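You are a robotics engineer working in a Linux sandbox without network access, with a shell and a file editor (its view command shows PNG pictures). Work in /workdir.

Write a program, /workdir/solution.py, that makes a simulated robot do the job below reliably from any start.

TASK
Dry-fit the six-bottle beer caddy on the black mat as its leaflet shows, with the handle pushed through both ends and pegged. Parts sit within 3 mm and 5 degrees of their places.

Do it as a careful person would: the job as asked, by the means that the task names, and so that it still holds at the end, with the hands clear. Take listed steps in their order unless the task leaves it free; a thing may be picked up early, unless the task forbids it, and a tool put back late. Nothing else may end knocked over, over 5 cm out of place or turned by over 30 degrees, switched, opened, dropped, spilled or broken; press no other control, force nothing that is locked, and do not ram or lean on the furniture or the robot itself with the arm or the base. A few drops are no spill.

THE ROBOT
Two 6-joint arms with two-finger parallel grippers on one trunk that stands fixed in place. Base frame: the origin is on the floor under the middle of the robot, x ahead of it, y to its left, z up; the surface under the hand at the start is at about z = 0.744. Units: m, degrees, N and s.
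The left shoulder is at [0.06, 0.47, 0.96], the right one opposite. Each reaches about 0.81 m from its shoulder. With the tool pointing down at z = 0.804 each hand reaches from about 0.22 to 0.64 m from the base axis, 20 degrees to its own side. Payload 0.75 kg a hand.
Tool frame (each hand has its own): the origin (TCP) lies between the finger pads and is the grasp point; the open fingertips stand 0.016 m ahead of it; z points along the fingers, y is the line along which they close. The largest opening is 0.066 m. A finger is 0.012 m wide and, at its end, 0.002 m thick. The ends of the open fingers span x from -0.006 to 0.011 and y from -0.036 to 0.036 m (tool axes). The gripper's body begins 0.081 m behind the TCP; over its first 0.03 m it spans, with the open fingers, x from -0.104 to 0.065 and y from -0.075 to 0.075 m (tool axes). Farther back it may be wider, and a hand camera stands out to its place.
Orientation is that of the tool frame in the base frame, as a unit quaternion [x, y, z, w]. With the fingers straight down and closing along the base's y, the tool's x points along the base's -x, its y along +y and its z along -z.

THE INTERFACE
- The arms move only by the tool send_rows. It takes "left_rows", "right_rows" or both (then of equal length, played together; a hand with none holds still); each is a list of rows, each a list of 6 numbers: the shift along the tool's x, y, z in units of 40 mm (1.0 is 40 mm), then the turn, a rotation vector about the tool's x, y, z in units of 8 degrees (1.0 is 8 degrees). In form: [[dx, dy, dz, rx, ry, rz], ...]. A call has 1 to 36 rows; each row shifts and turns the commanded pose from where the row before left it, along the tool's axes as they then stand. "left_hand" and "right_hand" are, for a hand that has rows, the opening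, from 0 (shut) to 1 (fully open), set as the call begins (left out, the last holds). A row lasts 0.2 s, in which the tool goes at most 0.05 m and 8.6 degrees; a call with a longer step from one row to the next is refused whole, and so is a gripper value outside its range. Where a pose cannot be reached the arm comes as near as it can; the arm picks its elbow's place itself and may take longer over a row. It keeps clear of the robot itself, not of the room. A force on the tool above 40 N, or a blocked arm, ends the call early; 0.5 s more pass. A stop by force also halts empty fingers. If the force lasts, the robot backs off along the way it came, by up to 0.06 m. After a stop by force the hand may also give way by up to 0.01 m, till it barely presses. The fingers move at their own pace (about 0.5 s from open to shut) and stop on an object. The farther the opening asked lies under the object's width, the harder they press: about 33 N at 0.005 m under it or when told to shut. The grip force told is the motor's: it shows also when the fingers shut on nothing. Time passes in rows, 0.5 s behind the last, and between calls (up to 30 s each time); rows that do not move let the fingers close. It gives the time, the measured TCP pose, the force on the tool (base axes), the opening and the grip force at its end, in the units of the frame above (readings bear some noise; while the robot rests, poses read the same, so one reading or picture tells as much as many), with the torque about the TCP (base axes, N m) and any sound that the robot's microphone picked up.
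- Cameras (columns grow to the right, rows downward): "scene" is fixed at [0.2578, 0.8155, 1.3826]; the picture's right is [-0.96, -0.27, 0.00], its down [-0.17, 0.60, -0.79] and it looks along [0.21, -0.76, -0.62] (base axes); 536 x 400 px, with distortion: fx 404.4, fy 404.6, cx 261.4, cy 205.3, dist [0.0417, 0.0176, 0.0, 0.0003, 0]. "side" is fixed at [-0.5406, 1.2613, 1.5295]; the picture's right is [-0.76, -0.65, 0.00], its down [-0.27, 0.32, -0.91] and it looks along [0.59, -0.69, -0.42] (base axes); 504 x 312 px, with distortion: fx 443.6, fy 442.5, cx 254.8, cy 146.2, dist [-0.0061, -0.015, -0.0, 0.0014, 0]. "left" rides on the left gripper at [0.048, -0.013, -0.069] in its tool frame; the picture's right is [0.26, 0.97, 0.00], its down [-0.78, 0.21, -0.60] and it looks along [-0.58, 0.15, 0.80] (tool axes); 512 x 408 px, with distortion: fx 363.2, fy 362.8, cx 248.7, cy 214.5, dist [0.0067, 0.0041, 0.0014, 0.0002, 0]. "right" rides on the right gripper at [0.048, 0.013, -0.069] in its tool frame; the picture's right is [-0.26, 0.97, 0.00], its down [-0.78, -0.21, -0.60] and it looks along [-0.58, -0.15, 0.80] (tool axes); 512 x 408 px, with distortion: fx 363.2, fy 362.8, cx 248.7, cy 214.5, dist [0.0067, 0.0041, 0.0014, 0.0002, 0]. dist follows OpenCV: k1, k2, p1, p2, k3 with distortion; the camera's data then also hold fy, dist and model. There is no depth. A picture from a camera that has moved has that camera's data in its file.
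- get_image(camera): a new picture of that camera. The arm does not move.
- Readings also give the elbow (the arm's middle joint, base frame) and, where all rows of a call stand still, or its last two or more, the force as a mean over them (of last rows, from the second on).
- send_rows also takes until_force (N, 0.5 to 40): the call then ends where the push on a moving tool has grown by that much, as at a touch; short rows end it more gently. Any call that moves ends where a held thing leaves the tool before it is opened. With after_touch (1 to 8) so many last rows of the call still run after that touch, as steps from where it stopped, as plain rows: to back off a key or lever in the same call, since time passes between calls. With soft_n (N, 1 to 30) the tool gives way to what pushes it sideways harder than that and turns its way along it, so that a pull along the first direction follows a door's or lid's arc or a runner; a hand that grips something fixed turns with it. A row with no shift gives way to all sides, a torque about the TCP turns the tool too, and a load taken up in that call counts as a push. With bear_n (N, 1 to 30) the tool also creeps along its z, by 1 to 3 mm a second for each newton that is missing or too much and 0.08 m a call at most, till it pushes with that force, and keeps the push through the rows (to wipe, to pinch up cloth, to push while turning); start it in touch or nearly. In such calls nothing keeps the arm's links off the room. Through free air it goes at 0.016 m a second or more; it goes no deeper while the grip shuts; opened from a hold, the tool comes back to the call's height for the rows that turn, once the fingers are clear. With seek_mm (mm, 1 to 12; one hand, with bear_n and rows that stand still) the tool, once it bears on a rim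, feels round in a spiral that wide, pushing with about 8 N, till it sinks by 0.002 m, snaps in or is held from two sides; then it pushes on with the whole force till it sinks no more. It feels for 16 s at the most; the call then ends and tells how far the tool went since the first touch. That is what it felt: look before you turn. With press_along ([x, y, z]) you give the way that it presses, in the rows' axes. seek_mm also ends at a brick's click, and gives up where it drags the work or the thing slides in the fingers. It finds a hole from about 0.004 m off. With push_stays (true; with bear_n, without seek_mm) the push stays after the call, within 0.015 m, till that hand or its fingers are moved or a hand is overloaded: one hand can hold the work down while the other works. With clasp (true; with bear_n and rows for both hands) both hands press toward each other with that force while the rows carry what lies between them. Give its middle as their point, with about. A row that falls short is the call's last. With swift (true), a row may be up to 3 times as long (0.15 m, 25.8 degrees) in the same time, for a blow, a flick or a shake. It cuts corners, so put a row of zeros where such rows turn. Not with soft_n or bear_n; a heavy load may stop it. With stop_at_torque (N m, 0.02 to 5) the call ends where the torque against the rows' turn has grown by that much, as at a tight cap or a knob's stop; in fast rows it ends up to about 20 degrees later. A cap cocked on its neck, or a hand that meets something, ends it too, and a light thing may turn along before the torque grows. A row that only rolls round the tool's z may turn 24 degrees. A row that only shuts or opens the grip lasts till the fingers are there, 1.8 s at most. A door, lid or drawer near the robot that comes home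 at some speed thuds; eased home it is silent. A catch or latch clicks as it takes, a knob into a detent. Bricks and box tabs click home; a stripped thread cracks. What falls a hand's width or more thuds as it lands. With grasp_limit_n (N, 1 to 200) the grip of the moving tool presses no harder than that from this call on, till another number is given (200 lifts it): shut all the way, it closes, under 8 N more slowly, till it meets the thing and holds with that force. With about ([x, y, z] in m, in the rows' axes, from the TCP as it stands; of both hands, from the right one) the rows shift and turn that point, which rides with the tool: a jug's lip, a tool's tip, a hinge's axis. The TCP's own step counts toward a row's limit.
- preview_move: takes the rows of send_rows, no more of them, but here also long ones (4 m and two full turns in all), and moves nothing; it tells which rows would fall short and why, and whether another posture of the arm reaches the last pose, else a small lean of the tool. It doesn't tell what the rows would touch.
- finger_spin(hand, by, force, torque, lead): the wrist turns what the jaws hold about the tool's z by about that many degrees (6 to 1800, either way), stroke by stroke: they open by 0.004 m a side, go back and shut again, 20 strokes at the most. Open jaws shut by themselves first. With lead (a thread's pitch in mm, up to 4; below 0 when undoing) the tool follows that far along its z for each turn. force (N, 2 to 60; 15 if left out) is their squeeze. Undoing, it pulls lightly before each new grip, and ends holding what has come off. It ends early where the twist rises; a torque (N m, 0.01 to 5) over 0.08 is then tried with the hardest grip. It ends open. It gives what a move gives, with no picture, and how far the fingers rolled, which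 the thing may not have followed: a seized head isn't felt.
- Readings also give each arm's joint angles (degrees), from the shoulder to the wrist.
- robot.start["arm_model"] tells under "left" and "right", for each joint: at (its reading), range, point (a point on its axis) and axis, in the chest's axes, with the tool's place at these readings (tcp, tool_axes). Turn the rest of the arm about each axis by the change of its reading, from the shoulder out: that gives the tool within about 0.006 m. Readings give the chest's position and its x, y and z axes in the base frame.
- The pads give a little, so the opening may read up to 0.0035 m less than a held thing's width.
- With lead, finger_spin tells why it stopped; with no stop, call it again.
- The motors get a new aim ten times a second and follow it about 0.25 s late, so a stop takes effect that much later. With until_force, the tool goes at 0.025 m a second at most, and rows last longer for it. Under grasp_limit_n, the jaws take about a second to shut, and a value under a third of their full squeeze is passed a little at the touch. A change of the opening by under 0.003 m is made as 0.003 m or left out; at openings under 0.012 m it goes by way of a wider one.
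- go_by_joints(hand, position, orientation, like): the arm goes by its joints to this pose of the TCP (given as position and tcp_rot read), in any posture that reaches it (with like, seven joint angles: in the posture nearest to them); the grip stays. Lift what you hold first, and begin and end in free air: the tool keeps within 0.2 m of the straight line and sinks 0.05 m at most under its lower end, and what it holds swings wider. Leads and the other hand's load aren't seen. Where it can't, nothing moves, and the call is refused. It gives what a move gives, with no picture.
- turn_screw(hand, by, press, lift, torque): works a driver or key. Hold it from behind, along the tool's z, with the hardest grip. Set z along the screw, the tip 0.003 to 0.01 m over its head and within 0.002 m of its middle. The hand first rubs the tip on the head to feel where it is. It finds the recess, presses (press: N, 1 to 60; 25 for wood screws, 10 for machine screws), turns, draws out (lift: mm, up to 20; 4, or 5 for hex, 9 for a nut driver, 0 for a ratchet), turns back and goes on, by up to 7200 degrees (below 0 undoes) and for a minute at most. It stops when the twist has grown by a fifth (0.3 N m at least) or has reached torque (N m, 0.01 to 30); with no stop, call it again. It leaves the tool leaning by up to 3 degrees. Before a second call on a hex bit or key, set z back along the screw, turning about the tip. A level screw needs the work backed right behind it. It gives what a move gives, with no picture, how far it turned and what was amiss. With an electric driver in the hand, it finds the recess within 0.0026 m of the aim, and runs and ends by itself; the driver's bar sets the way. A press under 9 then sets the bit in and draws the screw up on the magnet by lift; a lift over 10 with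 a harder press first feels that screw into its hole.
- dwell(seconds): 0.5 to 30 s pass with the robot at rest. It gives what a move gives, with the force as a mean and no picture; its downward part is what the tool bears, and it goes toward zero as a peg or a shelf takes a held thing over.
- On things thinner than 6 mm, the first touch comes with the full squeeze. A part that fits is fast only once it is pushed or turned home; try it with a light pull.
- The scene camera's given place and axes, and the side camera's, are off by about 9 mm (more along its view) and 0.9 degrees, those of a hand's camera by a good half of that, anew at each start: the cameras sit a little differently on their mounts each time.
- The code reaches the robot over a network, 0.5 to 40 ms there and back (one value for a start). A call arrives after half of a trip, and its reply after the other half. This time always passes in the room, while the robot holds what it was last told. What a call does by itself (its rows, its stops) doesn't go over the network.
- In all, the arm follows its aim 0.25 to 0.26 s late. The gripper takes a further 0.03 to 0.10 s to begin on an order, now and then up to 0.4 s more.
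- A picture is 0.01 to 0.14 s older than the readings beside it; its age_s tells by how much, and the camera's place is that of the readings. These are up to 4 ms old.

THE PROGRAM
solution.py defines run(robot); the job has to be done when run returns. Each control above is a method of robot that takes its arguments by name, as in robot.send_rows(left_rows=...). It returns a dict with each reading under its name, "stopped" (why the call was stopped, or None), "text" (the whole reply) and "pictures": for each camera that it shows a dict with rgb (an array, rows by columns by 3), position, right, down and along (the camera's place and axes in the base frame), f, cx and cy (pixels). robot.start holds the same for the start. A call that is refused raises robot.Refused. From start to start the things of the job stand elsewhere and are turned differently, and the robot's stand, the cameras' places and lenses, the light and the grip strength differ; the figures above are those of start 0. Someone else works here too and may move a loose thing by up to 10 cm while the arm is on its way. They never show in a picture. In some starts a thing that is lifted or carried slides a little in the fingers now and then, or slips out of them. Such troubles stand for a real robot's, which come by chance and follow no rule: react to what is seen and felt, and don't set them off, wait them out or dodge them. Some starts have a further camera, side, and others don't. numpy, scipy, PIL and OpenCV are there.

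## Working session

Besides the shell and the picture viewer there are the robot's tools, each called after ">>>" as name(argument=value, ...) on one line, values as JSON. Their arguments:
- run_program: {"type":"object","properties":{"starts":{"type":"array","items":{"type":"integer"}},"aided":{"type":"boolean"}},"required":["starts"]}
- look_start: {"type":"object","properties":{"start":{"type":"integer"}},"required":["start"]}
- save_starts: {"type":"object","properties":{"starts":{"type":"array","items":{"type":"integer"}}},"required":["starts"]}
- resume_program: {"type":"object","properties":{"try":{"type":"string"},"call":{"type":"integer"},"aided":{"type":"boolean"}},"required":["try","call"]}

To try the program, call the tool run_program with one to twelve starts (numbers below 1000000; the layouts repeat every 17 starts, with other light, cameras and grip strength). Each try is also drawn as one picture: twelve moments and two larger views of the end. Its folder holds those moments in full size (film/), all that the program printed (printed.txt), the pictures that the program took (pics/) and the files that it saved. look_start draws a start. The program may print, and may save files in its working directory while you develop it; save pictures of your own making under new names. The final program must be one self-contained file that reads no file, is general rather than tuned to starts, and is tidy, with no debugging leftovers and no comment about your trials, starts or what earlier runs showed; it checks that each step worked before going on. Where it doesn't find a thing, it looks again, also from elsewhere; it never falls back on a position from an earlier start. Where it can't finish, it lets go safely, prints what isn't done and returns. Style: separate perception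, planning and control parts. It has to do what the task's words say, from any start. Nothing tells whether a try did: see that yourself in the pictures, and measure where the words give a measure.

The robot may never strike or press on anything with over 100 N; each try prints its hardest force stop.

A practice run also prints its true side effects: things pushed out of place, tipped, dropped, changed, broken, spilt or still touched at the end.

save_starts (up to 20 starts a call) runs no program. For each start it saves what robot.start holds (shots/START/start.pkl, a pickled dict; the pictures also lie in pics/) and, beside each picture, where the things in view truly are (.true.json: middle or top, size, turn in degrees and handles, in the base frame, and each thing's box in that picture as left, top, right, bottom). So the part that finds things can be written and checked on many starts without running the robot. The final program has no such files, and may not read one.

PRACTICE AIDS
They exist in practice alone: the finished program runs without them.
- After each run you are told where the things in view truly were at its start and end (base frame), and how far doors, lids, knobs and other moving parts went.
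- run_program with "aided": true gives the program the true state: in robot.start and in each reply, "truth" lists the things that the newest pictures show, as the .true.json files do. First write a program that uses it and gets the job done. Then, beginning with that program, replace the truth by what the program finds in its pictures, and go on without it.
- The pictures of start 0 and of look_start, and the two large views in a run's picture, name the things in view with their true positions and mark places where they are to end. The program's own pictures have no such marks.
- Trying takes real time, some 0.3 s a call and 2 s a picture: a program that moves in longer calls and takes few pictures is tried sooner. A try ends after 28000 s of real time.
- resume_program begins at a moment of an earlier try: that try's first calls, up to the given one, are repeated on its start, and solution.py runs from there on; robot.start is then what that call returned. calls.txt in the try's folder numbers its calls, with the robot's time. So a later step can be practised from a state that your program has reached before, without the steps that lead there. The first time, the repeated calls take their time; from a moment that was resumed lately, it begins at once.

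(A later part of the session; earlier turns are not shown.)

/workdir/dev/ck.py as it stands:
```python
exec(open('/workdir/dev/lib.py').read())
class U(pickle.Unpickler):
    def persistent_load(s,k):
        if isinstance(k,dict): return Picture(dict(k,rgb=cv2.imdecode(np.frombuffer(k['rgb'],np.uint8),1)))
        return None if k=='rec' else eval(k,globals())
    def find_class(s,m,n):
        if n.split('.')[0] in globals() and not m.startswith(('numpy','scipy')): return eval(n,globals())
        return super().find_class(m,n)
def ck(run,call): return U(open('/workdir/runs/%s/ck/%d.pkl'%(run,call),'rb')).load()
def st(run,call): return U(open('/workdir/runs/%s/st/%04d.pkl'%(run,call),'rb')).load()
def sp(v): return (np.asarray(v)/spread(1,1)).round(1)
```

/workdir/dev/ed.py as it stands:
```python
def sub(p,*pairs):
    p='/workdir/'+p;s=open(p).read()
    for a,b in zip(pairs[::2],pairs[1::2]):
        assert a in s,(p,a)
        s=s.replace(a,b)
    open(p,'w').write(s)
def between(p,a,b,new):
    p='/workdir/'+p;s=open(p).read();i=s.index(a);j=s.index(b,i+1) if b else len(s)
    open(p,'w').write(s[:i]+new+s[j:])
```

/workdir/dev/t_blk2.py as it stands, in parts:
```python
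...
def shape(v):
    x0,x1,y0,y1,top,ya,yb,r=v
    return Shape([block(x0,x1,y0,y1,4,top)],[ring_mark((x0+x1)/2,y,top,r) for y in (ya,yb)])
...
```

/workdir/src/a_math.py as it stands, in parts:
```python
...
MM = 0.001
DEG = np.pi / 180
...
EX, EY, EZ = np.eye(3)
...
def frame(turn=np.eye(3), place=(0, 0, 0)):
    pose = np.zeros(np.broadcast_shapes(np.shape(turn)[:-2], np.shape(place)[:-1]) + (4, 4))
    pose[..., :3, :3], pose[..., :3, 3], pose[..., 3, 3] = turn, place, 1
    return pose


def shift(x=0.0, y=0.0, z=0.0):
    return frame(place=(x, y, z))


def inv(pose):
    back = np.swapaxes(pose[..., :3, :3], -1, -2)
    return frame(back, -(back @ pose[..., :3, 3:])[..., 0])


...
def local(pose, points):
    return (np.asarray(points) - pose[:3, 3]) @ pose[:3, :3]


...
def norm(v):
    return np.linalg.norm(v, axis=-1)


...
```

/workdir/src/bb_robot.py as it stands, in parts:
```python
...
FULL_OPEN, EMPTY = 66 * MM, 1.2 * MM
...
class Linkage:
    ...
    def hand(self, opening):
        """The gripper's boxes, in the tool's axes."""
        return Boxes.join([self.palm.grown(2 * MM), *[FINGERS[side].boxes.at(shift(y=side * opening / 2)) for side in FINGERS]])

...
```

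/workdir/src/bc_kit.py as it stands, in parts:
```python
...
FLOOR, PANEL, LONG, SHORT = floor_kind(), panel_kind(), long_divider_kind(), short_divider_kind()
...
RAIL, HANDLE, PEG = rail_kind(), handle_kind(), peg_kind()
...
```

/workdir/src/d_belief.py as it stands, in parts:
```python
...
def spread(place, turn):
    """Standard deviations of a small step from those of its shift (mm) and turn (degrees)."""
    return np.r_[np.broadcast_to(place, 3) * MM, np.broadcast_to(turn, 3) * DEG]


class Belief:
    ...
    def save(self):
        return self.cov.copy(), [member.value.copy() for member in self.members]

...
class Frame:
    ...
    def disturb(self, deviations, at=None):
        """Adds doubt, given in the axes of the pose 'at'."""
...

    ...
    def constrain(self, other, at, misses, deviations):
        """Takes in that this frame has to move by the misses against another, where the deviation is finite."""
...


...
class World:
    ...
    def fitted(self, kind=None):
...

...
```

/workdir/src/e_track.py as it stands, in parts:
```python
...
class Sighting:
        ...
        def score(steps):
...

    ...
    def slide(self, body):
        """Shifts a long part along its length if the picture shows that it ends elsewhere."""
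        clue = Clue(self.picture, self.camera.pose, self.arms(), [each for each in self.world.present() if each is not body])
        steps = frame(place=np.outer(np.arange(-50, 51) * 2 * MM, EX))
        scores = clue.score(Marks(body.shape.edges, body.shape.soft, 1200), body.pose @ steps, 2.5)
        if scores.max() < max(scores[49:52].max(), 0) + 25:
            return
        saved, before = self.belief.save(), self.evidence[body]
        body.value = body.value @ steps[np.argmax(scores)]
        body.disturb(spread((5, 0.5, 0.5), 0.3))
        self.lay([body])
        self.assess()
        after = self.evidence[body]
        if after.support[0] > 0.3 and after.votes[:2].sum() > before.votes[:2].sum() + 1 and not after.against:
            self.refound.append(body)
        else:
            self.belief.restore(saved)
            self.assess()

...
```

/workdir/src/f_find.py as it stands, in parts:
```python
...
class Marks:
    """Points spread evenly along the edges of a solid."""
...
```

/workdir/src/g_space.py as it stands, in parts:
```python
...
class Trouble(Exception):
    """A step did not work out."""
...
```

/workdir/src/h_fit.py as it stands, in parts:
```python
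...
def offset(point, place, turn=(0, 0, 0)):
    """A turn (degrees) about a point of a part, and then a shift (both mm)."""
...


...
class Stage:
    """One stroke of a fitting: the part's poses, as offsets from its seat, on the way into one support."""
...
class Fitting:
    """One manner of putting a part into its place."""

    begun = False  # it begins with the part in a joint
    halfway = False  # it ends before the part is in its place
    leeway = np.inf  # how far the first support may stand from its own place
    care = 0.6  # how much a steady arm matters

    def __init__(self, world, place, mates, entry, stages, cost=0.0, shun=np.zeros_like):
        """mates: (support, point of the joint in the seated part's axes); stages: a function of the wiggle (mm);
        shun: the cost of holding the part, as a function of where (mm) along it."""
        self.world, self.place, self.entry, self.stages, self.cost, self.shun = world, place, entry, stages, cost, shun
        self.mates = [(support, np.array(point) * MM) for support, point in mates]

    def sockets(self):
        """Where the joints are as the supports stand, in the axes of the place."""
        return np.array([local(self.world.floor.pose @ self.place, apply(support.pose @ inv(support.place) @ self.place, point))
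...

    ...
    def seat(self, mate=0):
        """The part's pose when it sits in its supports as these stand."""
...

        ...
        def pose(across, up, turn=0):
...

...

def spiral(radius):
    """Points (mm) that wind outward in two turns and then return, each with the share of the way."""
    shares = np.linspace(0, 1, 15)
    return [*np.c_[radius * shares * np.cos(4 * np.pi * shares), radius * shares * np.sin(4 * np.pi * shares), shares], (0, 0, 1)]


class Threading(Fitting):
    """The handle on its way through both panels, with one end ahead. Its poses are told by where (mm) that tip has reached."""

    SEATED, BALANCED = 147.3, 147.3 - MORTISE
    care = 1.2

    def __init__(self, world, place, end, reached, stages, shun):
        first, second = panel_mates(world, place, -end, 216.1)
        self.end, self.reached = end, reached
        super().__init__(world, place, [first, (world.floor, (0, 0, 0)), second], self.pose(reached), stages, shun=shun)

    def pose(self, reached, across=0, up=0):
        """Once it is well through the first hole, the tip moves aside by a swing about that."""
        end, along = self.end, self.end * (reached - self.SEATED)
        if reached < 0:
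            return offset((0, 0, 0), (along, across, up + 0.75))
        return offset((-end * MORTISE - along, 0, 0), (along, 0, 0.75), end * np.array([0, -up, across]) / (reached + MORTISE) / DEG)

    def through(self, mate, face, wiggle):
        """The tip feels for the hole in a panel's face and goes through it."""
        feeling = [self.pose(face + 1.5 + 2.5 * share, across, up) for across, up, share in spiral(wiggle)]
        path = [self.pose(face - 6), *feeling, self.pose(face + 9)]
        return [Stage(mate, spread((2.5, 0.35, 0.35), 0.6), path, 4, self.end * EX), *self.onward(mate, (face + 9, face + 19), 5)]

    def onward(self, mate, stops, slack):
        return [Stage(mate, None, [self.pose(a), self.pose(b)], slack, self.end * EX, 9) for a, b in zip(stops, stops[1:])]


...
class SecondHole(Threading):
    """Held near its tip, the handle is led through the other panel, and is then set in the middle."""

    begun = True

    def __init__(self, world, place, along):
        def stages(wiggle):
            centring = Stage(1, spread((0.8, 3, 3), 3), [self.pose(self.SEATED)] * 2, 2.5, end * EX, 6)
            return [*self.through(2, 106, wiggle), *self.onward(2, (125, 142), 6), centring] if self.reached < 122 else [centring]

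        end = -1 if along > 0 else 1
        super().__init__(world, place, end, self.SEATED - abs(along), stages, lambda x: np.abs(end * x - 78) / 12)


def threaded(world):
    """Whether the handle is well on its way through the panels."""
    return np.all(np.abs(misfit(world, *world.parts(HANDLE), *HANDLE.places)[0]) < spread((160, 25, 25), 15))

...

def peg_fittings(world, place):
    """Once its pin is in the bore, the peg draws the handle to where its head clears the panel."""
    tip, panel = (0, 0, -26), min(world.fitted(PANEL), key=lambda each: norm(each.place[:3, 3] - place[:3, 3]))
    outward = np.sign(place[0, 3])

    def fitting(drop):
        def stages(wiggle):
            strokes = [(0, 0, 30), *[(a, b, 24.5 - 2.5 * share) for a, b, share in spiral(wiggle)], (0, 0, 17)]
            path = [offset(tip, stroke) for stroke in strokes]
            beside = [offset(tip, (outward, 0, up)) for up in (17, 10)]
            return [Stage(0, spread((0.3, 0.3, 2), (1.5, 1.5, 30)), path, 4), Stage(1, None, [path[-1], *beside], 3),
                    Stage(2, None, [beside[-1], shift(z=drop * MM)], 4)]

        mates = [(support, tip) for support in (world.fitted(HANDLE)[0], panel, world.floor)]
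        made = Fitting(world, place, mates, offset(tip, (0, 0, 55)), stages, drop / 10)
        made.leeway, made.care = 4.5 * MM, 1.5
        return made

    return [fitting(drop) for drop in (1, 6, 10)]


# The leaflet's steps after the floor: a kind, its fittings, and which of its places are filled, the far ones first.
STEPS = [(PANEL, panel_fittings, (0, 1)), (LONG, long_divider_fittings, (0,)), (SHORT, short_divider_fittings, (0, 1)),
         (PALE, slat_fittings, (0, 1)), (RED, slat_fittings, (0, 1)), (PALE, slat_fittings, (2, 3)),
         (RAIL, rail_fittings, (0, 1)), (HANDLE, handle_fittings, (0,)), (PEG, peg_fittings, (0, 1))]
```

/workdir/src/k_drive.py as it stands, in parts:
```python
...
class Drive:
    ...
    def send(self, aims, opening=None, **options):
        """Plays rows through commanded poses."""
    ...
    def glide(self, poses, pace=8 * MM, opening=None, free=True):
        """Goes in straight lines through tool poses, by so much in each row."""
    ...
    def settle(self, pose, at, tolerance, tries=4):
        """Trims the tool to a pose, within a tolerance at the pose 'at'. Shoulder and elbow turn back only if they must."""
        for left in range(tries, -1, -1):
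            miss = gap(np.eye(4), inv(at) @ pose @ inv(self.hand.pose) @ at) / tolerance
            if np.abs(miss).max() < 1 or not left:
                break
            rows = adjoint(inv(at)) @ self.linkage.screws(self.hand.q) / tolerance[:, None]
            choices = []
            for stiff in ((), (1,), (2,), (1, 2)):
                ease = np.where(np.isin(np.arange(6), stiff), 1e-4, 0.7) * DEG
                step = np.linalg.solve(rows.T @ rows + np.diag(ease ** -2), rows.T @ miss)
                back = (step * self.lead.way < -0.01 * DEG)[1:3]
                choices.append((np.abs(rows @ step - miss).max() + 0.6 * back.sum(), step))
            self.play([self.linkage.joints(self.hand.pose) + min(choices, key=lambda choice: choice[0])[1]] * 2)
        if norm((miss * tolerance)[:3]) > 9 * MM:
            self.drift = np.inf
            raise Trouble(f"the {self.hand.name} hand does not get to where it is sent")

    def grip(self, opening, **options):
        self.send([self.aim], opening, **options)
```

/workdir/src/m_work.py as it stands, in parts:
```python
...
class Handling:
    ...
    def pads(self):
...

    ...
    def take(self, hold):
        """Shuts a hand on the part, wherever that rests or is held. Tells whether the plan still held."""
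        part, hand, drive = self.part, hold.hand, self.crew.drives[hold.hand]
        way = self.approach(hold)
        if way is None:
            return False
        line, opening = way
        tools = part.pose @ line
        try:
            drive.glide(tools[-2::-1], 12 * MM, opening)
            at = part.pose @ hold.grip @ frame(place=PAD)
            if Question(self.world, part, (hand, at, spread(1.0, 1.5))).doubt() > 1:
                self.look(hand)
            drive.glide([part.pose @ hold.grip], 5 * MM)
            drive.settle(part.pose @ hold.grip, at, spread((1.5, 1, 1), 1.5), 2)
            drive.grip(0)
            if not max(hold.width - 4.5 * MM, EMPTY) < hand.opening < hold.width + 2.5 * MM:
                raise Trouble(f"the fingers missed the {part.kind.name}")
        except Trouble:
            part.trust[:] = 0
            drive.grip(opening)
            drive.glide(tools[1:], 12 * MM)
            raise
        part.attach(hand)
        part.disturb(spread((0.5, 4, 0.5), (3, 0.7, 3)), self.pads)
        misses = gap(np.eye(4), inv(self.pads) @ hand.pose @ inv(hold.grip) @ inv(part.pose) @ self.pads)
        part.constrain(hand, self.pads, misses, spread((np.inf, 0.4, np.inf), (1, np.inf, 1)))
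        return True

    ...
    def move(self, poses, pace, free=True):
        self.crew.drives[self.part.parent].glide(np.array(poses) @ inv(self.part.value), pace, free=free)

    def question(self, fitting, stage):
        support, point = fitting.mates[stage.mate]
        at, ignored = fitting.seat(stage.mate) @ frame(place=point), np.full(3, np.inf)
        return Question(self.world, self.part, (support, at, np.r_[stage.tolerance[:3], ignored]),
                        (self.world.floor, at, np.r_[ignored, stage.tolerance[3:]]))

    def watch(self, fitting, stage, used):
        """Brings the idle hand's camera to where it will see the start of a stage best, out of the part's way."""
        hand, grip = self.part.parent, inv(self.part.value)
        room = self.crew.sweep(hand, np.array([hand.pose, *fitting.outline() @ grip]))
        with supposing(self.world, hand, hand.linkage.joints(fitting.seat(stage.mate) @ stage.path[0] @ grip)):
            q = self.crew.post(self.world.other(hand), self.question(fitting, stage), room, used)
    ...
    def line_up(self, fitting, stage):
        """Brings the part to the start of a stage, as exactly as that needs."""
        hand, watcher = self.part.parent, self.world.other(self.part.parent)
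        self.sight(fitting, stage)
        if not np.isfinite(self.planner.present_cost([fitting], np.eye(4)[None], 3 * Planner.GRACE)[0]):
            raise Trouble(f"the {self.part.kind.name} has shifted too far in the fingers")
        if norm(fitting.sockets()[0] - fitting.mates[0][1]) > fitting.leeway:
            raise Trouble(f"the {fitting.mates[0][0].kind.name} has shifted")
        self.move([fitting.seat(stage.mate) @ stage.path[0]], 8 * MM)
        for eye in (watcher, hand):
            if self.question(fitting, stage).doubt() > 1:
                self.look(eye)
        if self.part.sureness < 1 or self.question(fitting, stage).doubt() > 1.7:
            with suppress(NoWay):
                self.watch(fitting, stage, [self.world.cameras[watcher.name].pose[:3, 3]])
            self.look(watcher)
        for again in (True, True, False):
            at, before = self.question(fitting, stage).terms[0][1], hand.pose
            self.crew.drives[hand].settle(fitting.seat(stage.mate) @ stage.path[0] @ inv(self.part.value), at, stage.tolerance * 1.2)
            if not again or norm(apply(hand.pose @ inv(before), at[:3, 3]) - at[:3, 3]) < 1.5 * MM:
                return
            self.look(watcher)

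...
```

```bash
cd /workdir && cat src/n_job.py src/bc_kit.py
```

```text
# ---------------------------------------------------------------- control: the whole job

def first_look(robot):
    """Finds the bench; if the first pictures do not show it, from higher up."""
    start = robot.start
    for _ in range(4):
        support, world, sightings = first_sight(start)
        if support > 0.42:
            return world, sightings
        rows = [[0, 0, -0.4, 0, 0, 0.5]] * 2 + [[0] * 6]
        start = robot.send_rows(left_rows=rows, right_rows=rows)
        start["pictures"] = {name: robot.get_image(camera=name)["pictures"][name] for name in robot.start["pictures"]}
    raise Trouble("the kit was not found")


class Job:
    """Follows the leaflet, and mends what goes wrong on the way."""

    TRIES = 10
    ASKEW = 3.7 * DEG  # the turn of the floor on the mat that brings the far slots within reach

    def __init__(self, robot):
        self.world, self.sightings = first_look(robot)
        self.crew = Crew(robot, self.world)

    def persist(self, step, *arguments):
        upset = False
        for _ in range(self.TRIES):
            try:
                if upset:
                    self.recover()
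                return step(*arguments)
            except (Trouble, self.crew.robot.Refused, ValueError) as trouble:
                print("Trouble:", trouble)
                upset = not isinstance(trouble, NoWay)
        raise Trouble("too many tries have failed")

    def recover(self):
        """Opens the fingers that hold nothing, and looks at the caddy and at what is held."""
        for hand, drive in self.crew.drives.items():
            if drive.shut and not self.world.held(hand):
                drive.grip(hand.opening + SPARE)
        self.world.floor.disturb(spread((1, 1, 0), (0, 0, 0.5)))
        for hand in self.world.hands.values():
            part = self.world.held(hand)
            if part:
                part.disturb(Handling.SLIDE * 3, hand.pose @ frame(place=PAD))
                self.crew.look(hand.name, part)

    def take_stock(self, parts):
        sightings, self.sightings = self.sightings, []
        Search(self.crew, sightings).run(parts)

    def survey(self):
        for sighting in self.sightings:
            if sighting.name in HANDS:
                sighting.review()
        self.take_stock(self.world.parts())

    def set_floor(self):
        world = self.world
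        side = 1 if world.bench.pose[1, 3] > 0.04 else -1
        for _ in range(4):
            self.take_stock([world.floor])
            if world.floor.lost:
                raise Trouble("the floor was not found")
            target = world.mat.pose @ shift(x=-MM) @ frame(rz(side * self.ASKEW)) @ ON_MAT
            if world.floor.pose[:3, 0] @ target[:3, 0] < 0:
                world.floor.relabel(FLOOR.twins[1])
            ends = np.outer([1, -1], [0.125, 0, 0])
            misses = norm((apply(world.floor.pose, ends) - apply(target, ends))[:, :2])
            if misses.max() < 1.8 * MM:
                return
            for hand, miss in zip(("right", "left"), misses):
                if miss > 1.5 * MM:
                    Handling(self.crew, world.floor).drag(world.hands[hand], target)

    def adopt(self, part, place):
        """Counts a part as fitted if it sits in a place, and otherwise as loose. The joints hold it along and across."""
        step, twin = misfit(self.world, part, place)
        along, pitch = {HANDLE: (3.5, 2.5), PEG: (20, 10)}.get(part.kind, (5, 2.5))
        sits = not part.lost and np.all(np.abs(step) < spread((along, 3.5, 2.8), (10, pitch, 10)))
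        if part.place is not None and not sits:
            part.trust[:] = 0
        part.attach(self.world.floor if sits else self.world.bench)
        part.place = place if sits else None
        if sits:
            part.relabel(twin)
        return sits

    def choose(self, kind, failed):
        """The part to take next: first one that is in the way, and rather not one that has others on it or has failed."""
        def cost(part):
            others = Boxes.join([TABLE, *[each.boxes for each in self.world.loose() if each is not part and not each.lost]])
            buried = part.shape.boxes.at(moved(part.pose, 25 * MM * EZ)).clearance(others, 0) < 0
            in_the_way = part.boxes.clearance(CADDY.at(self.world.floor.pose), 0) < 0
            return not in_the_way, failed.count(part) + 1.5 * buried

        parts = [part for part in self.world.loose(kind) if not part.lost]
        if not parts:
            raise Trouble(f"no {kind.name} was found")
        return min(parts, key=cost)

    def fill(self, kind, fittings, place, failed):
        world = self.world
        if kind is PEG:
            self.fill(HANDLE, handle_fittings, *HANDLE.places, [])
        part = next((part for part in world.parts(kind) if isinstance(part.parent, Hand) or part.place is place), None)
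        if part is None:
            self.take_stock([part for part in world.loose() if not (part.lost and part.sought and part.kind is not kind)])
            if any(self.adopt(part, place) for part in world.loose(kind)):
                return
            part = self.choose(kind, failed)
        if part.place is None:
            for hand in world.hands.values():
                if world.held(hand) not in (None, part):
                    self.crew.rest(hand)
            handling = Handling(self.crew, part)
            try:
                handling.run(fittings, place)
            except NoWay:
                failed.append(part)
                if failed.count(part) % 3 == 0 and isinstance(part.parent, Hand):
                    handling.put_down()
                raise
        Search(self.crew).check(part)
        if not self.adopt(part, place):
            raise Trouble(f"the {kind.name} does not sit in its place")

    def inspect(self):
        """Looks at the caddy from both ends."""
        for hand in self.world.idle():
            panel = min(self.world.fitted(PANEL), key=lambda each: norm(each.pose[:3, 3] - hand.linkage.shoulder))
            self.crew.inspect(panel)

    def let_go(self):
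        for hand in self.world.hands.values():
            if self.world.held(hand):
                Handling(self.crew, self.world.held(hand)).put_down()
        for hand in self.world.hands.values():
            self.crew.rest(hand)

    def steps(self):
        return [(self.survey,), (self.set_floor,),
                *[(self.fill, kind, fittings, kind.places[k], []) for kind, fittings, numbers in STEPS for k in numbers],
                (self.inspect,)]

    def report(self):
        faults = [f"one {part.kind.name} is not fitted" for part in self.world.parts() if part.place is None]
        for part in self.world.fitted():
            distance, angle = norm(misfit(self.world, part, part.place, part.shape.middle)[0].reshape(2, 3))
            if distance > 3 * MM or angle > 5 * DEG + np.pi / len(part.kind.twins) * (part.kind is PEG):
                faults.append(f"one {part.kind.name} sits {distance / MM:.1f} mm and {angle / DEG:.1f} degrees off")
        print("Not done: " + "; ".join(faults) if faults else "The caddy is assembled.")

    def run(self):
        try:
            for step in self.steps():
                self.persist(*step)
        except Trouble as trouble:
            print("Giving up:", trouble)
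        with suppress(Trouble):
            self.persist(self.let_go)
        self.report()


def run(robot):
    try:
        job = Job(robot)
    except Trouble as trouble:
        print("Nothing is done:", trouble)
    else:
        job.run()


# ---------------------------------------------------------------- the kit and its bench

QUARTER = rz(90 * DEG)
TURNS_Z = [np.eye(4), frame(rz(np.pi))]
TURNS_XZ = TURNS_Z + [frame(rx(np.pi)), frame(ry(np.pi))]
MORTISE, CROSSING, SLOT, POST, BORE = 112, 35.85, 76.1, 84.5, 127.2  # mm from the floor's middle


class Kind:
    """One sort of part: its solid, the turns that leave it unchanged, and its places in the floor's axes."""

    def __init__(self, name, shape, twins, places, red=False):
        self.name, self.shape, self.twins, self.places, self.red = name, shape, np.array(twins), places, red
        volumes = np.prod(2 * shape.boxes.halves, 1)
        self.weight, self.centre = 9.81 * 560 * volumes.sum(), volumes @ shape.boxes.poses[:, :3, 3] / volumes.sum()


def placed(turn, x, y, z):
    return frame(turn, np.array([x, y, z]) * MM)


def floor_kind():
    inner, outer = MORTISE - 6.4, MORTISE + 6.4
    mortises = [oblong(s * inner, s * outer, -40.5, 40.5) for s in (1, -1)]
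    with_groove = mirrored([(inner, -3.4), (inner, -40.5), (outer, -40.5), (outer, 40.5), (inner, 40.5), (inner, 3.4)])
    outline = oblong(-132, 132, -95, 95)
    shape = Shape([Prism("xyz", outline, -18, -6, mortises), Prism("xyz", outline, -6, 0, [with_groove])],
                  boxes=Boxes.spanning((-inner, inner, -40.5, 40.5, -18, 0), (-132, 132, 40.5, 95, -18, 0), (-132, 132, -95, -40.5, -18, 0),
                                       (outer, 132, -40.5, 40.5, -18, 0), (-132, -outer, -40.5, 40.5, -18, 0)))
    return Kind("floor", shape, TURNS_Z, [])


def panel_kind():
    half = [(38, -16), (40, -14), (40, 0), (95, 0), (95, 90), (89.4, 90), (89.4, 103), (87.4, 105), (81.6, 105),
            (79.6, 103), (79.6, 12), (72.6, 12), (72.6, 88.5), (71.1, 90), (63.7, 90), (63.7, 106), (27.8, 206.8),
            (27.3, 222.5), (21.2, 235), (8, 240)]
    side = Boxes.join([Boxes.spanning((79.6, 89.4, -6, 6, 90, 105)),
                       Boxes.spanning((-30, 0, -6, 6, 0, 107)).at(placed(ry(-np.arctan2(35.9, 100.8)), 63.7, 0, 106))])
    boxes = Boxes.join([Boxes.spanning((-40, 40, -6, 6, -16, 0), (-95, 95, -6, 6, 0, 90), (-63.7, 63.7, -6, 6, 90, 106),
                                       (-27.8, 27.8, -6, 6, 106, 240)), *[side.at(turn) for turn in TURNS_Z]])
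    shape = Shape([Prism("xzy", mirrored(half), -6, 6, [oblong(-9.7, 9.7, 207.1, 226.6)])], boxes=boxes)
    return Kind("end panel", shape, TURNS_Z, [placed(QUARTER, s * MORTISE, 0, 0) for s in (1, -1)])


def long_divider_kind():
    outer, inner = CROSSING + 3.45, CROSSING - 3.45
    half = [(102, 0), (105, 3), (105, 76), (outer + 2, 76), (outer, 74), (outer, 41), (inner, 41), (inner, 74),
            (inner - 2, 76)]
    return Kind("long divider", Shape([Prism("xzy", mirrored(half), -3, 3)]), TURNS_Z, [placed(np.eye(3), 0, 0, -6)])


def short_divider_kind():
    half = [(3.5, 35.5), (3.5, 2), (5.5, 0), (67.5, 0), (67.5, 70)]
    return Kind("short divider", Shape([Prism("xzy", mirrored(half), -3, 3)]), TURNS_Z,
                [placed(QUARTER, s * CROSSING, 0, 0) for s in (1, -1)])


def slat_kind(name, heights, red):
    shape = Shape([Prism("xyz", mirrored([(105.2, -6), (105.2, -2.9), (124, -2.9), (124, 2.9), (105.2, 2.9), (105.2, 6)]), -13, 13)],
                  boxes=Boxes.spanning((-105.2, 105.2, -6, 6, -13, 13), (-124, 124, -2.9, 2.9, -13, 13)))
    return Kind(name, shape, TURNS_XZ, [placed(np.eye(3), 0, s * SLOT, z) for z in heights for s in (1, -1)], red)


def rail_kind():
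    holes = [oblong(s * MORTISE - 6.7, s * MORTISE + 6.7, -5.6, 5.6) for s in (1, -1)]
    return Kind("top rail", Shape([Prism("xyz", oblong(-130, 130, -16, 16), -5.5, 5.5, holes)]), TURNS_XZ,
                [placed(np.eye(3), 0, s * POST, 95.5) for s in (1, -1)])


def handle_kind():
    section = mirrored([(8.3, -9), (9, -8.3), (9, 8.3), (8.3, 9)])
    rims = [ring_mark(s * BORE, 0, z, 4.5) for s in (1, -1) for z in (9, -9)]
    return Kind("handle", Shape([Prism("yzx", section, -147.3, 147.3)], rims, rounded=True), TURNS_XZ,
                [placed(np.eye(3), 0, 0, 216.1)])


def peg_kind():
    shape = Shape([Prism("xyz", circle(0, 0, 7.5), 0, 25), Prism("xyz", circle(0, 0, 4), -26, 0)])
    return Kind("peg", shape, [frame(rz(k * 15 * DEG)) for k in range(24)],
                [placed(np.eye(3), s * BORE, 0, 225.1) for s in (1, -1)], red=True)


FLOOR, PANEL, LONG, SHORT = floor_kind(), panel_kind(), long_divider_kind(), short_divider_kind()
PALE, RED = slat_kind("pale slat", (25, 77), False), slat_kind("red slat", (51,), True)
RAIL, HANDLE, PEG = rail_kind(), handle_kind(), peg_kind()
SLIDING = (HANDLE, PEG)  # the parts that can still shift lengthwise when they are fitted
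PEEPHOLE = Boxes.spanning((-10, 10, -0.1, 0.1, 207, 227))  # what shows through a panel's hole is too dark to be told
CADDY = Boxes.spanning((-135, 135, -100, 100, 0, 250))  # the room that it takes above its floor

# The bench's axes: the origin on the table under the mat's middle, x away from the robot, y to the left.
TABLE_HEIGHT = 0.74
MAT = Shape([block(-108.5, 108.5, -154.5, 154.5, 0, 2)])
ON_MAT = placed(QUARTER.T, 0, 0, 20)
NOTCHES = 187.2 + 42.1 * np.arange(6)


def racks():
    """The plates and racks that are screwed to the bench."""
    walls = np.r_[171, np.c_[NOTCHES - 6.6, NOTCHES + 6.6].ravel(), 413]
    comb = [(171, 4), *[(y, z) for a, b in walls.reshape(-1, 2) for y, z in ((a, 10), (a, 19.5), (b, 19.5), (b, 10))][1:-1],
            (413, 4)]
    spans = [(-223.5, -203.4), (-63.2, -43.2)]
    teeth = Boxes.spanning(*[(*span, a, b, 4, 19.5) for span in spans for a, b in walls.reshape(-1, 2)])
    slats = [block(-266.5, 68, 165, 416, 0, 4), block(20.3, 56.3, 190.1, 295.3, 4, 32.2)]
    rails = [block(-273, -119, -140, 140, 0, 4), *[block(-271, -122, s * 75, s * 85, 4, 12) for s in (1, -1)]]
    boards = [block(-266.5, 68, -416, -165, 0, 4),
              *[block(-101, 9, a, b, 4, 21.6) for a, b in ((-201.3, -183), (-261.3, -208.7), (-323, -268.7), (-386.8, -336.6), (-413, -400.2))],
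              *[block(-217 + t * 3.7, -217 + t * 15.3, -290.5 + s * 59.5, -290.5 + s * 80, 4, 28) for s in (1, -1) for t in (1, -1)]]
    holes = [ring_mark(38.3, y, 32.2, 4.9) for y in (215.1, 270.2)]
    return [Shape(slats + [Prism("yzx", comb, *span) for span in spans], holes, boxes=Boxes.join([teeth, Shape(slats).boxes])),
            Shape(rails), Shape(boards)]


RACKS = racks()
# Each part in its rack, with its play there along and across (mm) and in turn (degrees).
RACKED = [(FLOOR, ON_MAT, (6, 6, 2.5)), *[(PANEL, placed(np.eye(3), -47, y, 22), (2, 0.7, 0.3)) for y in (-330.3, -393.8)],
          (LONG, placed(QUARTER, -217, -290.7, 8), (5, 0.5, 0.3)),
          *[(SHORT, placed(np.eye(3), -47, y, 6), (4, 0.7, 0.3)) for y in (-205.3, -265.3)],
          *[(RED if k < 2 else PALE, placed(np.eye(3), -133, y, 23), (7, 0.6, 0.3)) for k, y in enumerate(NOTCHES)],
          *[(RAIL, placed(QUARTER, x, 0, 17.5), (6, 5, 2.5)) for x in (-140, -202)],
          (HANDLE, placed(QUARTER, -260, -10, 21), (15, 6, 2.5))]
# The table, the wall, the leaflet and the neighbours' things, none of which may be touched.
TABLE = Boxes.spanning((-310, 500, -1500, 1500, -60, 0))
TABLE_TOP = Shape([block(-307, 330, -1500, 439, -40, 0), block(-400, 330, 444.3, 1500, -40, 0)], boxes=TABLE)
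STRAYS = Boxes.spanning((-310, 330, -432, 600, 0, 65))  # where a part may lie while it is not known where
SURROUNDINGS = Boxes.join([
    Boxes.spanning((330, 500, -1500, 1500, 0, 1200), (-310, 330, -1100, -432, 0, 45), (-310, 330, 600, 1500, 0, 140),
                   (130, 330, -1100, -470, 0, 260)),
    Boxes.spanning((0, 120, -50, 400, 0, 295)).at(placed(ry(28 * DEG), 128, 0, 0))])
```

```bash
cd /workdir && cp -r src src_bak_ctx10 && cat dev/ed.py && cat dev/trace.py && cat dev/ex6.py && cat dev/t_tip.py
```

```text
def sub(p,*pairs):
    p='/workdir/'+p;s=open(p).read()
    for a,b in zip(pairs[::2],pairs[1::2]):
        assert a in s,(p,a)
        s=s.replace(a,b)
    open(p,'w').write(s)
def between(p,a,b,new):
    p='/workdir/'+p;s=open(p).read();i=s.index(a);j=s.index(b,i+1) if b else len(s)
    open(p,'w').write(s[:i]+new+s[j:])
# ---- development tracing (appended to solution.py for practice runs only)
import time,pickle,os,traceback,functools,sys
np.set_printoptions(precision=2,suppress=True,linewidth=200)
LOG=open('log.txt','w');T0=time.time();STATE={'depth':0,'pic':0}
def say(*a): print('%4d %5.0f '%(STATE['rec'].n if 'rec' in STATE else 0,time.time()-T0)+'  '*STATE['depth']+' '.join(map(str,a)),file=LOG,flush=True)
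class Rec:
    def __init__(s,robot,n=0): s.robot=robot;s.start=robot.start;s.Refused=robot.Refused;s.n=n;s.wait=0;s.last=robot.start;STATE['rec']=s
    def __getattr__(s,n):
        if n.startswith('__'): raise AttributeError(n)
        def f(**k):
            t=time.time();r=getattr(s.robot,n)(**k);s.wait+=time.time()-t;s.n+=1
            if n!='get_image':
                s.last=r
                odd=[l for l in r['text'].split('\n') if l.strip() and not l.startswith(('clock','left_','right_','chest')) and 'joints allow' not in l and 'stops so far' not in l]
                if odd or r['stopped']: say('TEXT',odd,r['stopped'])
            return r
        return f
    def __reduce__(s): return (int,())
def nm(b): return b.name if isinstance(b,Hand) else b.kind.name.replace(' ','_')+str(STATE['world'].parts(b.kind).index(b)) if getattr(b,'kind',None) else 'fix'
def sp(v): return (np.asarray(v)/spread(1,1)).round(1)
def wrap(cls,name,before=None,after=None):
    f=getattr(cls,name)
    @functools.wraps(f)
    def g(self,*a,**k):
        if before: say(name,before(self,*a,**k));STATE['depth']+=1
        try: r=f(self,*a,**k)
        except Trouble as e: say(name,'TROUBLE',e);raise
        finally:
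            if before: STATE['depth']-=1
        if after:
            m=after(self,r,*a,**k)
            if m is not None: say(name+' ->',m)
        return r
    setattr(cls,name,g)
def overlay(S,label):
    W=S.world;st=S.stretches(W.present()+list(W.hands.values()));s=2
    im=cv2.resize(S.picture.rgb[...,::-1].astype(np.uint8),None,fx=s,fy=s,interpolation=cv2.INTER_CUBIC)
    for i in range(len(st.pixel)):
        t=st.normal[i,::-1]*[1,-1]*st.length[i]*0.2
        a,b=[tuple(np.round((((st.pixel[i]+k*t)+0.5)*s-0.5)*16).astype(int)) for k in(1,-1)]
        cv2.line(im,a,b,(0,255,0),1,cv2.LINE_AA,4)
    cv2.putText(im,label,(4,30),0,1,(0,255,255),2);os.makedirs('ov',exist_ok=True);cv2.imwrite('ov/%s.jpg'%label,im)
def ev(S): return ' '.join('%s %d/%.2f%s'%(nm(b),e.amount[0],e.support[0],'!' if e.against else '') for b,e in S.evidence.items() if e.amount[0]>60 and b.kind)
def after_look(c,S,name,*a):
    overlay(S,'%04d_%s'%(STATE['rec'].n,name));W=c.world;held=[W.held(h) for h in W.hands.values() if W.held(h)]
    return name+' '+ev(S)+''.join(' | inhand %s'%inhand(p) for p in held)
def inhand(p):
    G=inv(p.value);return '%s'%sp(gap(STATE.get('grip',G)@frame(place=PAD),G@frame(place=PAD)))
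def hdesc(h,pose):
    T=pose@h.grip;return '%s c%s tilt %.0f head %.0f q%s cost %.1f'%(h.hand.name,(apply(h.grip,PAD)/MM).round(0),np.arccos(-T[2,2])/DEG,np.arctan2(T[1,2],T[0,2])/DEG,(h.hand.linkage.joints(T)/DEG).round(0),h.cost)
def st_arm(d,pose=None):
    n=d.hand.name;r=STATE['rec'].last;e='' if pose is None else 'err %s %.1f'%(((d.hand.pose[:3,3]-pose[:3,3])/MM).round(1),norm(gap(pose,d.hand.pose)[3:])/DEG)
    return '%s %s lead %s F %s w %.1f'%(n,e,((d.linkage.joints(d.aim)-d.hand.parent.read)/DEG),np.round(r[n+'_contact_force']),r[n+'_gripper_width']*1000)
wrap(Crew,'look',None,after_look)
wrap(Sighting,'regain',None,lambda S,r,b,*a:(overlay(S,'%04d_regain'%STATE['rec'].n),nm(b),r)[1:])
wrap(Drive,'travel',None,lambda d,r,space,c,*a:'%d corners q%s '%(len(c),(c[-1]/DEG).round(0))+st_arm(d,d.linkage.tool(c[-1])))
wrap(Drive,'glide',None,lambda d,r,poses,*a,**k:st_arm(d,poses[-1]))
wrap(Drive,'settle',lambda d,pose,at,tol,*a:sp(gap(np.eye(4),inv(at)@pose@inv(d.hand.pose)@at)),lambda d,r,pose,at,tol,*a:(sp(gap(np.eye(4),inv(at)@pose@inv(d.hand.pose)@at))))
wrap(Drive,'grip',None,lambda d,r,*a,**k:st_arm(d))
def _take(H,h): STATE['grip']=h.grip;return nm(H.part)+' '+hdesc(h,H.part.pose)
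wrap(Handling,'take',_take,lambda H,r,h:r and inhand(H.part))
def _fit(H,h): STATE['grip']=h.twin@STATE.get('grip',h.grip);return nm(H.part)+' fitting %.1f '%h.fitting.cost+hdesc(h,h.fitting.outline()[-1]@h.twin)
wrap(Handling,'fit',_fit,lambda H,r,h:(sp(misfit(H.world,H.part,h.fitting.place)[0]),'floor',sp(gap(H.world.mat.pose@ON_MAT,H.world.floor.pose))))
wrap(Handling,'line_up',lambda H,f,s:'',lambda H,r,f,s:'doubt %.2f'%H.question(f,s).doubt())
wrap(Handling,'stroke',lambda H,f,s:'',lambda H,r,f,s:r)
wrap(Handling,'remainder',None,lambda H,r,f,s:'%.1f of %.1f astray %.1f off %s'%(r[0]/MM,s.slack/MM,r[1]/MM,sp(gap(f.seat(s.mate)@s.path[-1],H.part.pose))))
wrap(Handling,'back_out',lambda H,f:'');wrap(Handling,'put_down',lambda H:'');wrap(Handling,'approach',None,lambda H,r,h:'REPLAN' if r is None else None)
def onb(T): b=inv(STATE['world'].bench.pose)@T;return '%s x%s z%s'%((b[:3,3]/MM+[552,-2,740]).round(0),b[:3,0].round(2),b[:3,2].round(2))
wrap(Search,'seek',lambda S,p:nm(p),lambda S,r,p:(p.lost,onb(p.pose)))
wrap(Search,'sweep',lambda S,u:'%.0f'%u.odds.sum())
wrap(Crew,'inspect',lambda C,p,*a:nm(p)+' trust %s'%p.trust,lambda C,r,p,*a:'trust %s'%p.trust)
wrap(Finder,'best',None,lambda F,r,p:'%s score %.0f wit %d %s'%(onb(r[0]),r[1],len(F.witnesses(p,r[0])[0]),[tuple(int(v[0]) for v in c.weigh(Marks(p.shape.edges,p.shape.soft,300),r[0][None],1.5,p.kind.red)) for c in F.clues]))
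wrap(Job,'recover',lambda J:'');wrap(Job,'adopt',None,lambda J,r,p,pl:(nm(p),r,sp(misfit(J.world,p,pl)[0])) if norm(misfit(J.world,p,pl)[0][:3])<.1 else None)
def _slide(S,b): STATE['pre']=b.pose
_sl=Sighting.slide
def _slide(S,b):
    p=b.pose;_sl(S,b)
    if not np.array_equal(p,b.pose): say('regain slide True',nm(b),sp(gap(p,b.pose)))
Sighting.slide=_slide
wrap(Planner,'plan',None,lambda P,r,f:[(h.hand.name,round(float(h.cost),1)) for h in r])
wrap(Handling,'drag',lambda H,h,t:h.name,lambda H,r,h,t:('floor',sp(gap(H.world.mat.pose@ON_MAT,H.world.floor.pose))))
def _send(d,r,aims,*a,**k):
    p=d.world.held(d.hand)
    with open('joints.pkl','ab') as f: pickle.dump((STATE['rec'].n,d.hand.name,np.array([d.linkage.joints(x) for x in aims]),d.hand.parent.read,d.lead.way,d.lead.terms(d.hand.parent.read,d.lead.way),STATE['rec'].last['clock'],STATE['rec'].last[d.hand.name+'_contact_force'],sys._getframe(2).f_locals.get('free')),f)
wrap(Drive,'send',None,_send)
wrap(Lookout,'best',None,lambda L,r,*a,**k:'%s promise %.2f'%(L.hand.name,r[1]))
def dump(obj,path,keep=None):
    os.makedirs(os.path.dirname(path),exist_ok=True)
    known={id(Hand.Joints):'Hand.Joints'}
    for k,v in list(globals().items()):
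        if isinstance(v,(Kind,Shape)) and k.isupper() or isinstance(v,type) and v.__module__==Kind.__module__: known[id(v)]=k
        if isinstance(v,Kind) and k.isupper():
            known[id(v.shape)]=k+'.shape'
            for i,p in enumerate(v.places): known[id(p)]='%s.places[%d]'%(k,i)
    for i,v in enumerate(RACKS): known[id(v)]='RACKS[%d]'%i
    class P(pickle.Pickler):
        def persistent_id(s,o):
            if isinstance(o,Rec): return 'rec'
            if id(o) in known: return known[id(o)]
            if isinstance(o,Sighting): return 'None'
            if isinstance(o,Picture):
                t=o.told;rgb=o.rgb if o is keep else 0*o.rgb
                return dict(rgb=cv2.imencode('.png',rgb.astype(np.uint8))[1].tobytes(),f=o.given[0,0],fy=o.given[0,1],cx=o.given[1,0],cy=o.given[1,1],dist=o.dist,right=t[:3,0],down=t[:3,1],along=t[:3,2],position=t[:3,3])
    P(open(path,'wb')).dump(obj)
def checkpoint(obj,label):
    n=STATE['rec'].n;say('CHECKPOINT',label,n);dump(obj,'ck/%d.pkl'%n)
_look=Crew.look
def _look2(C,name,recent=None):
    STATE['recent']=recent;return _look(C,name,recent)
Crew.look=_look2
_abs=Sighting.absorb
def _abs2(S):
    if 'world' in STATE: dump((S.world,S.name,S.picture,STATE.get('recent')),'st/%04d.pkl'%STATE['rec'].n,S.picture)
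    return _abs(S)
Sighting.absorb=_abs2
def unpersist(k):
    if isinstance(k,dict): return Picture(dict(k,rgb=cv2.imdecode(np.frombuffer(k['rgb'],np.uint8),1)))
    return STATE.get('rec') if k=='rec' else eval(k,globals())
def restore(path):
    class U(pickle.Unpickler):
        def persistent_load(s,k): return unpersist(k)
    return U(open(path,'rb')).load()
def run(robot):
    cfg=eval(open('/workdir/dev/cfg').read());R=Rec(robot,cfg.get('call',0))
    try:
        if cfg.get('run'):
            J,first=restore('/workdir/runs/%s/ck/%d.pkl'%(cfg['run'],cfg['call']));J.sightings=[]
        else: J,first=Job(R),0
        STATE['world']=J.world;steps=J.steps();persist=Job.persist
        def traced(J,*step):
            k=next((k for k,s in enumerate(steps) if s is not None and len(s)==len(step) and all(a is b or a==b if not isinstance(a,np.ndarray) else a is b for a,b in zip(s[:4],step))),None)
            if k is not None: checkpoint((J,k),'%d %s'%(k,step[1].name if len(step)>1 else step[0].__name__))
            return persist(J,*step)
        Job.persist=traced;Job.steps=lambda J:steps[first:cfg.get('until',99)]
        J.run()
        for p in J.world.fitted(): say('END',nm(p),sp(gap(p.place,p.value) if p.kind is not FLOOR else gap(J.world.mat.pose@ON_MAT,p.pose)),'trust %s'%p.trust)
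    except Exception: traceback.print_exc()
    print('calls',R.n,'wait %.0f total %.0f'%(R.wait,time.time()-T0))
exec(open('/workdir/dev/ck.py').read())
run,a,b=sys.argv[1],int(sys.argv[2]),int(sys.argv[3]);end=int(sys.argv[4])
fs=[f for f in sorted(glob.glob('runs/%s/st/*.pkl'%run)) if a<=int(f[-8:-4])<=b]
for f in fs:
    W,name,pic,r=st(run,int(f[-8:-4]));S=Sighting(W,name,pic);S.absorb();S.review(r);H=W.parts(HANDLE)[0]
    P=sorted(W.fitted(PANEL),key=lambda p:end*p.place[0,3]);out=[]
    tip=apply(H.pose,[end*.1473,0,0])
    hole=lambda p:p.pose@inv(p.place)@shift(x=p.place[0,3],z=.21685)
    t=local(hole(P[1]),tip)/MM
    r0=local(H.pose,hole(P[0])[:3,3])/MM
    lean=[local(W.floor.pose,hole(p)[:3,3])[0]/MM-p.place[0,3]/MM for p in P]
    hand=H.parent
    print(f[-8:-4],name[0],'tip to face %.1f across %.1f up %.1f'%(-6-end*t[0],t[1],t[2]),'| hole1 in handle',r0[1:].round(1),'| lean',np.round(lean,1),'floor',sp(gap(W.mat.pose@ON_MAT,W.floor.pose)),'tcp',(local(W.mat.pose@ON_MAT,hand.pose[:3,3])/MM).round(1) if isinstance(hand,Hand) else '','roll %.1f'%(misfit(W,H,HANDLE.places[0])[0][3]/DEG))
```

```bash
cd /workdir && cat > /tmp/e1.py <<'EOF'
exec(open('/workdir/dev/ed.py').read())
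# ---- fittings
sub('src/h_fit.py',
'''    care = 0.6  # how much a steady arm matters
''','''    care = 0.6  # how much a steady arm matters
    squeeze = FULL_SQUEEZE
''',
'''        shun: the cost of holding the part, as a function of where (mm) along it."""''',
'''        shun: the cost of holding the part, as a function of where (mm) along it."""''')
between('src/h_fit.py','def spiral(radius):','class Threading','''def rosette(radius, count):
    """Points (mm) whose joining lines criss-cross a disc near its middle, each with the share of the way."""
    angles = np.arange(count + 1) * 157 * DEG
    return np.c_[radius * np.cos(angles), radius * np.sin(angles), np.linspace(0, 1, count + 1)]


''')
between('src/h_fit.py','    def through(self, mate, face, wiggle):','    def onward','''    def through(self, mate, face, wiggle):
        """The tip feels for the hole in a panel's face, which leans away from it as far as it can, and goes through."""
        depth = np.clip(11 - self.end * (self.sockets()[mate] - self.mates[mate][1])[0] / MM, 6, 13)
        feeling = [self.pose(face + depth * share, across, up) for across, up, share in rosette(wiggle, 22)]
        path = [self.pose(face - 6), *feeling, self.pose(face + depth)]
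        return [Stage(mate, spread((2.5, 0.35, 0.35), 0.6), path, depth - 3, self.end * EX), *self.onward(mate, (face + 6, face + 17), 6)]

''')
sub('src/h_fit.py',
'''    """Held near its tip, the handle is led through the other panel, and is then set in the middle."""

    begun = True
''','''    """Held lightly near its tip, so that it does not bind, the handle is led through the other panel and set in the middle."""

    begun, squeeze = True, 3
''',
'''lambda x: np.abs(end * x - 78) / 12)
''','''lambda x: np.abs(end * x - 78) / 12)

    def charge(self, grips):
        """The hand's own camera should face the tip."""
        return super().charge(grips) + 0.5 * (1 + self.end * grips[..., 0, 0])
''')
between('src/h_fit.py','def peg_fittings','# The leaflet','''def peg_fittings(world, place):
    """The peg is tilted, so that the rim of its pin dips into the bore as it is drawn across the handle. Set upright, it
    draws the handle to where its head clears the panel."""
    tip, panel = (0, 0, -26), min(world.fitted(PANEL), key=lambda each: norm(each.place[:3, 3] - place[:3, 3]))
    outward = np.sign(place[0, 3])

    def fitting(side, drop):
        def stages(wiggle):
            strokes = [(0, wiggle, 30, 15), (0, wiggle, 24.5, 15), (0, -1, 23.5, 15), (wiggle - 1, -1.5, 23, 15),
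                       (1 - wiggle, -1.5, 22.5, 15), (0, -1, 22, 12), (0, 0, 21, 5), (0, 0, 18, 0)]
            path = [offset(tip, (along, side * across, up), (side * tilt, 0, 0)) for along, across, up, tilt in strokes]
            beside = [offset(tip, (outward, 0, up)) for up in (17, 10)]
            return [Stage(0, spread((0.3, 0.5, 1), (2, 1.5, 30)), path, 5), Stage(1, None, [path[-1], *beside], 3),
                    Stage(2, None, [beside[-1], shift(z=drop * MM)], 4)]

        mates = [(support, tip) for support in (world.fitted(HANDLE)[0], panel, world.floor)]
        made = Fitting(world, place, mates, offset(tip, (0, 0, 55), (side * 15, 0, 0)), stages, drop / 10)
        made.leeway, made.care = 4.5 * MM, 1.5
        return made

    return [fitting(side, drop) for side in (1, -1) for drop in (1, 6, 10)]


''')
# ---- drive
sub('src/k_drive.py',
'''            if np.abs(miss).max() < 1 or not left:
                break
''','''            if norm((miss * tolerance)[:3]) > (14 if left else 9) * MM:
                self.drift = np.inf
                raise Trouble(f"the {self.hand.name} hand is not where it was sent")
            if np.abs(miss).max() < 1 or not left:
                return
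''',
'''        if norm((miss * tolerance)[:3]) > 9 * MM:
            self.drift = np.inf
            raise Trouble(f"the {self.hand.name} hand does not get to where it is sent")
''','',
'''    def grip(self, opening, **options):
        self.send([self.aim], opening, **options)''','''    def grip(self, opening):
        self.send([self.aim], opening)

    def clasp(self, squeeze):
        self.send([self.aim], 0, grasp_limit_n=squeeze)
        if squeeze < FULL_SQUEEZE:  # the fingers shut more slowly
            self.send([self.aim] * 5)''')
# ---- handling
sub('src/m_work.py',
'''            drive.grip(0)
''','''            drive.clasp(hold.fitting.squeeze if hold.fitting else FULL_SQUEEZE)
''',
'''        self.crew.drives[self.part.parent].glide(np.array(poses) @ inv(self.part.value), pace, free=free)
''','''        self.crew.drives[self.part.parent].glide(np.array(poses) @ inv(self.part.value), pace, free=free)
        self.swivel()

    def swivel(self):
        """A part that is held lightly while it is in a joint turns between the pads as the joint leads it."""
        if self.planner.begun:
            fitting = self.planner.fittings[0]
            support, point = fitting.mates[0]
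            joint = fitting.seat() @ frame(place=point)
            self.part.disturb(spread((1, 0.2, 0.3), (0.3, 1.5, 1.5)), frame(self.part.pose[:3, :3], self.pads[:3, 3]))
            misses = np.r_[local(self.part.pose, joint[:3, 3]) + 0.4 * MM * EZ, np.zeros(3)]
            self.part.constrain(support, joint, misses, spread((np.inf, 0.6, 0.6), np.inf))
''',
'''at, stage.tolerance * 1.2)
''','''at, stage.tolerance * 1.2)
            self.swivel()
''')
# ---- slide
between('src/e_track.py','        steps = frame(place=np.outer(np.arange(-50, 51)','        saved, before = self.belief.save(), self.evidence[body]','''        shifts = np.arange(-100, 101, 2) * MM
        steps = frame(place=np.outer(shifts, EX))
        scores = clue.score(Marks(body.shape.edges, body.shape.soft, 1200), body.pose @ steps, 2.5)
        if body.parent is not self.world.bench:
            scores = scores - 100 * (shifts / (40 * MM)) ** 2
        if scores.max() < max(scores[49:52].max(), 0) + 25:
            return
''')
EOF
python3 /tmp/e1.py; grep -n "FULL_OPEN\b.*=" src/*.py | head; grep -n "\.grip(0\|spiral" src/*.py; cat dev/t_along.py
```

```text
src/bb_robot.py:5:FULL_OPEN, EMPTY = 66 * MM, 1.2 * MM
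exec(open('/workdir/dev/ck.py').read())
import os
run=sys.argv[1]
for call in map(int,sys.argv[2:]):
    W,name,pic,recent=st(run,call);S=Sighting(W,name,pic);H=W.parts(HANDLE)[0]
    a0=misfit(W,H,HANDLE.places[0])[0][0]/MM;d0=H.doubt(W.floor)[0]/MM
    S.absorb();a1=misfit(W,H,HANDLE.places[0])[0][0]/MM
    clue=Clue(S.picture,S.camera.pose,S.arms(),[e for e in W.present() if e is not H])
    ks=np.arange(-15,16);sc=clue.score(Marks(H.shape.edges,H.shape.soft,1200),H.pose@frame(place=np.outer(ks*MM,EX)),2.5)
    e=S.evidence[H]
    print(call,name,'along %.1f (%.1f) -> %.1f (%.1f)'%(a0,d0,a1,H.doubt(W.floor)[0]/MM),'amount',e.amount.round(0)[:2],'votes',e.votes.round(1)[:2],'best',ks[np.argmax(sc)],'gain %.0f'%(sc.max()-sc[14:17].max()),(sc-np.median(sc)).round(0)[::2])
```

```bash
cd /workdir && cat > /tmp/e2.py <<'EOF'
exec(open('/workdir/dev/ed.py').read())
sub('src/bb_robot.py','FULL_OPEN, EMPTY = 66 * MM, 1.2 * MM\n','FULL_OPEN, EMPTY = 66 * MM, 1.2 * MM\nFULL_SQUEEZE = 200\n')
sub('src/e_track.py','''        if body.parent is not self.world.bench:
            scores''','''        if body.parent is not self.world.bench or body.value[2, 3] > 0.15:  # only what lies about can have gone far
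            scores''')
EOF
python3 /tmp/e2.py; grep -h " settle \[" runs/02[0-7]_*/log.txt | python3 -c "
import sys,re,numpy as np
v=[]
for l in sys.stdin:
    x=[float(a) for a in re.findall(r'-?\d+\.\d*',l.split('[')[1])]
    v.append(np.linalg.norm(x[:3]))
v=np.array(v);print(len(v),np.percentile(v,[50,90,97,99]),np.sort(v)[-15:].round(0))"
cat dev/cfg; python3 build.py dev/trace.py dev/ex6.py; ls runs | tail -8; cat build.py
```

```text
616 [ 1.77341422  4.89530689 10.52522469 22.38394329] [ 12.  13.  14.  15.  19.  21.  22.  22.  22.  22.  23.  23.  54. 101.
 102.]
dict(run='024_start44', call=629)
3394 lines
022_start47
022_start60
023_start35
024_start44
024_start52
025_start2
026_start2
027_start44
# build.py [dev files...] -> solution.py
import sys,glob
src=''.join(open(f).read().rstrip('\n')+'\n' for f in sorted(glob.glob('src/*.py')))
if __name__=='__main__':
    for f in sys.argv[1:]: src+='\n\n'+open(f).read()
    open('solution.py','w').write(src);print(len(src.splitlines()),'lines')
```

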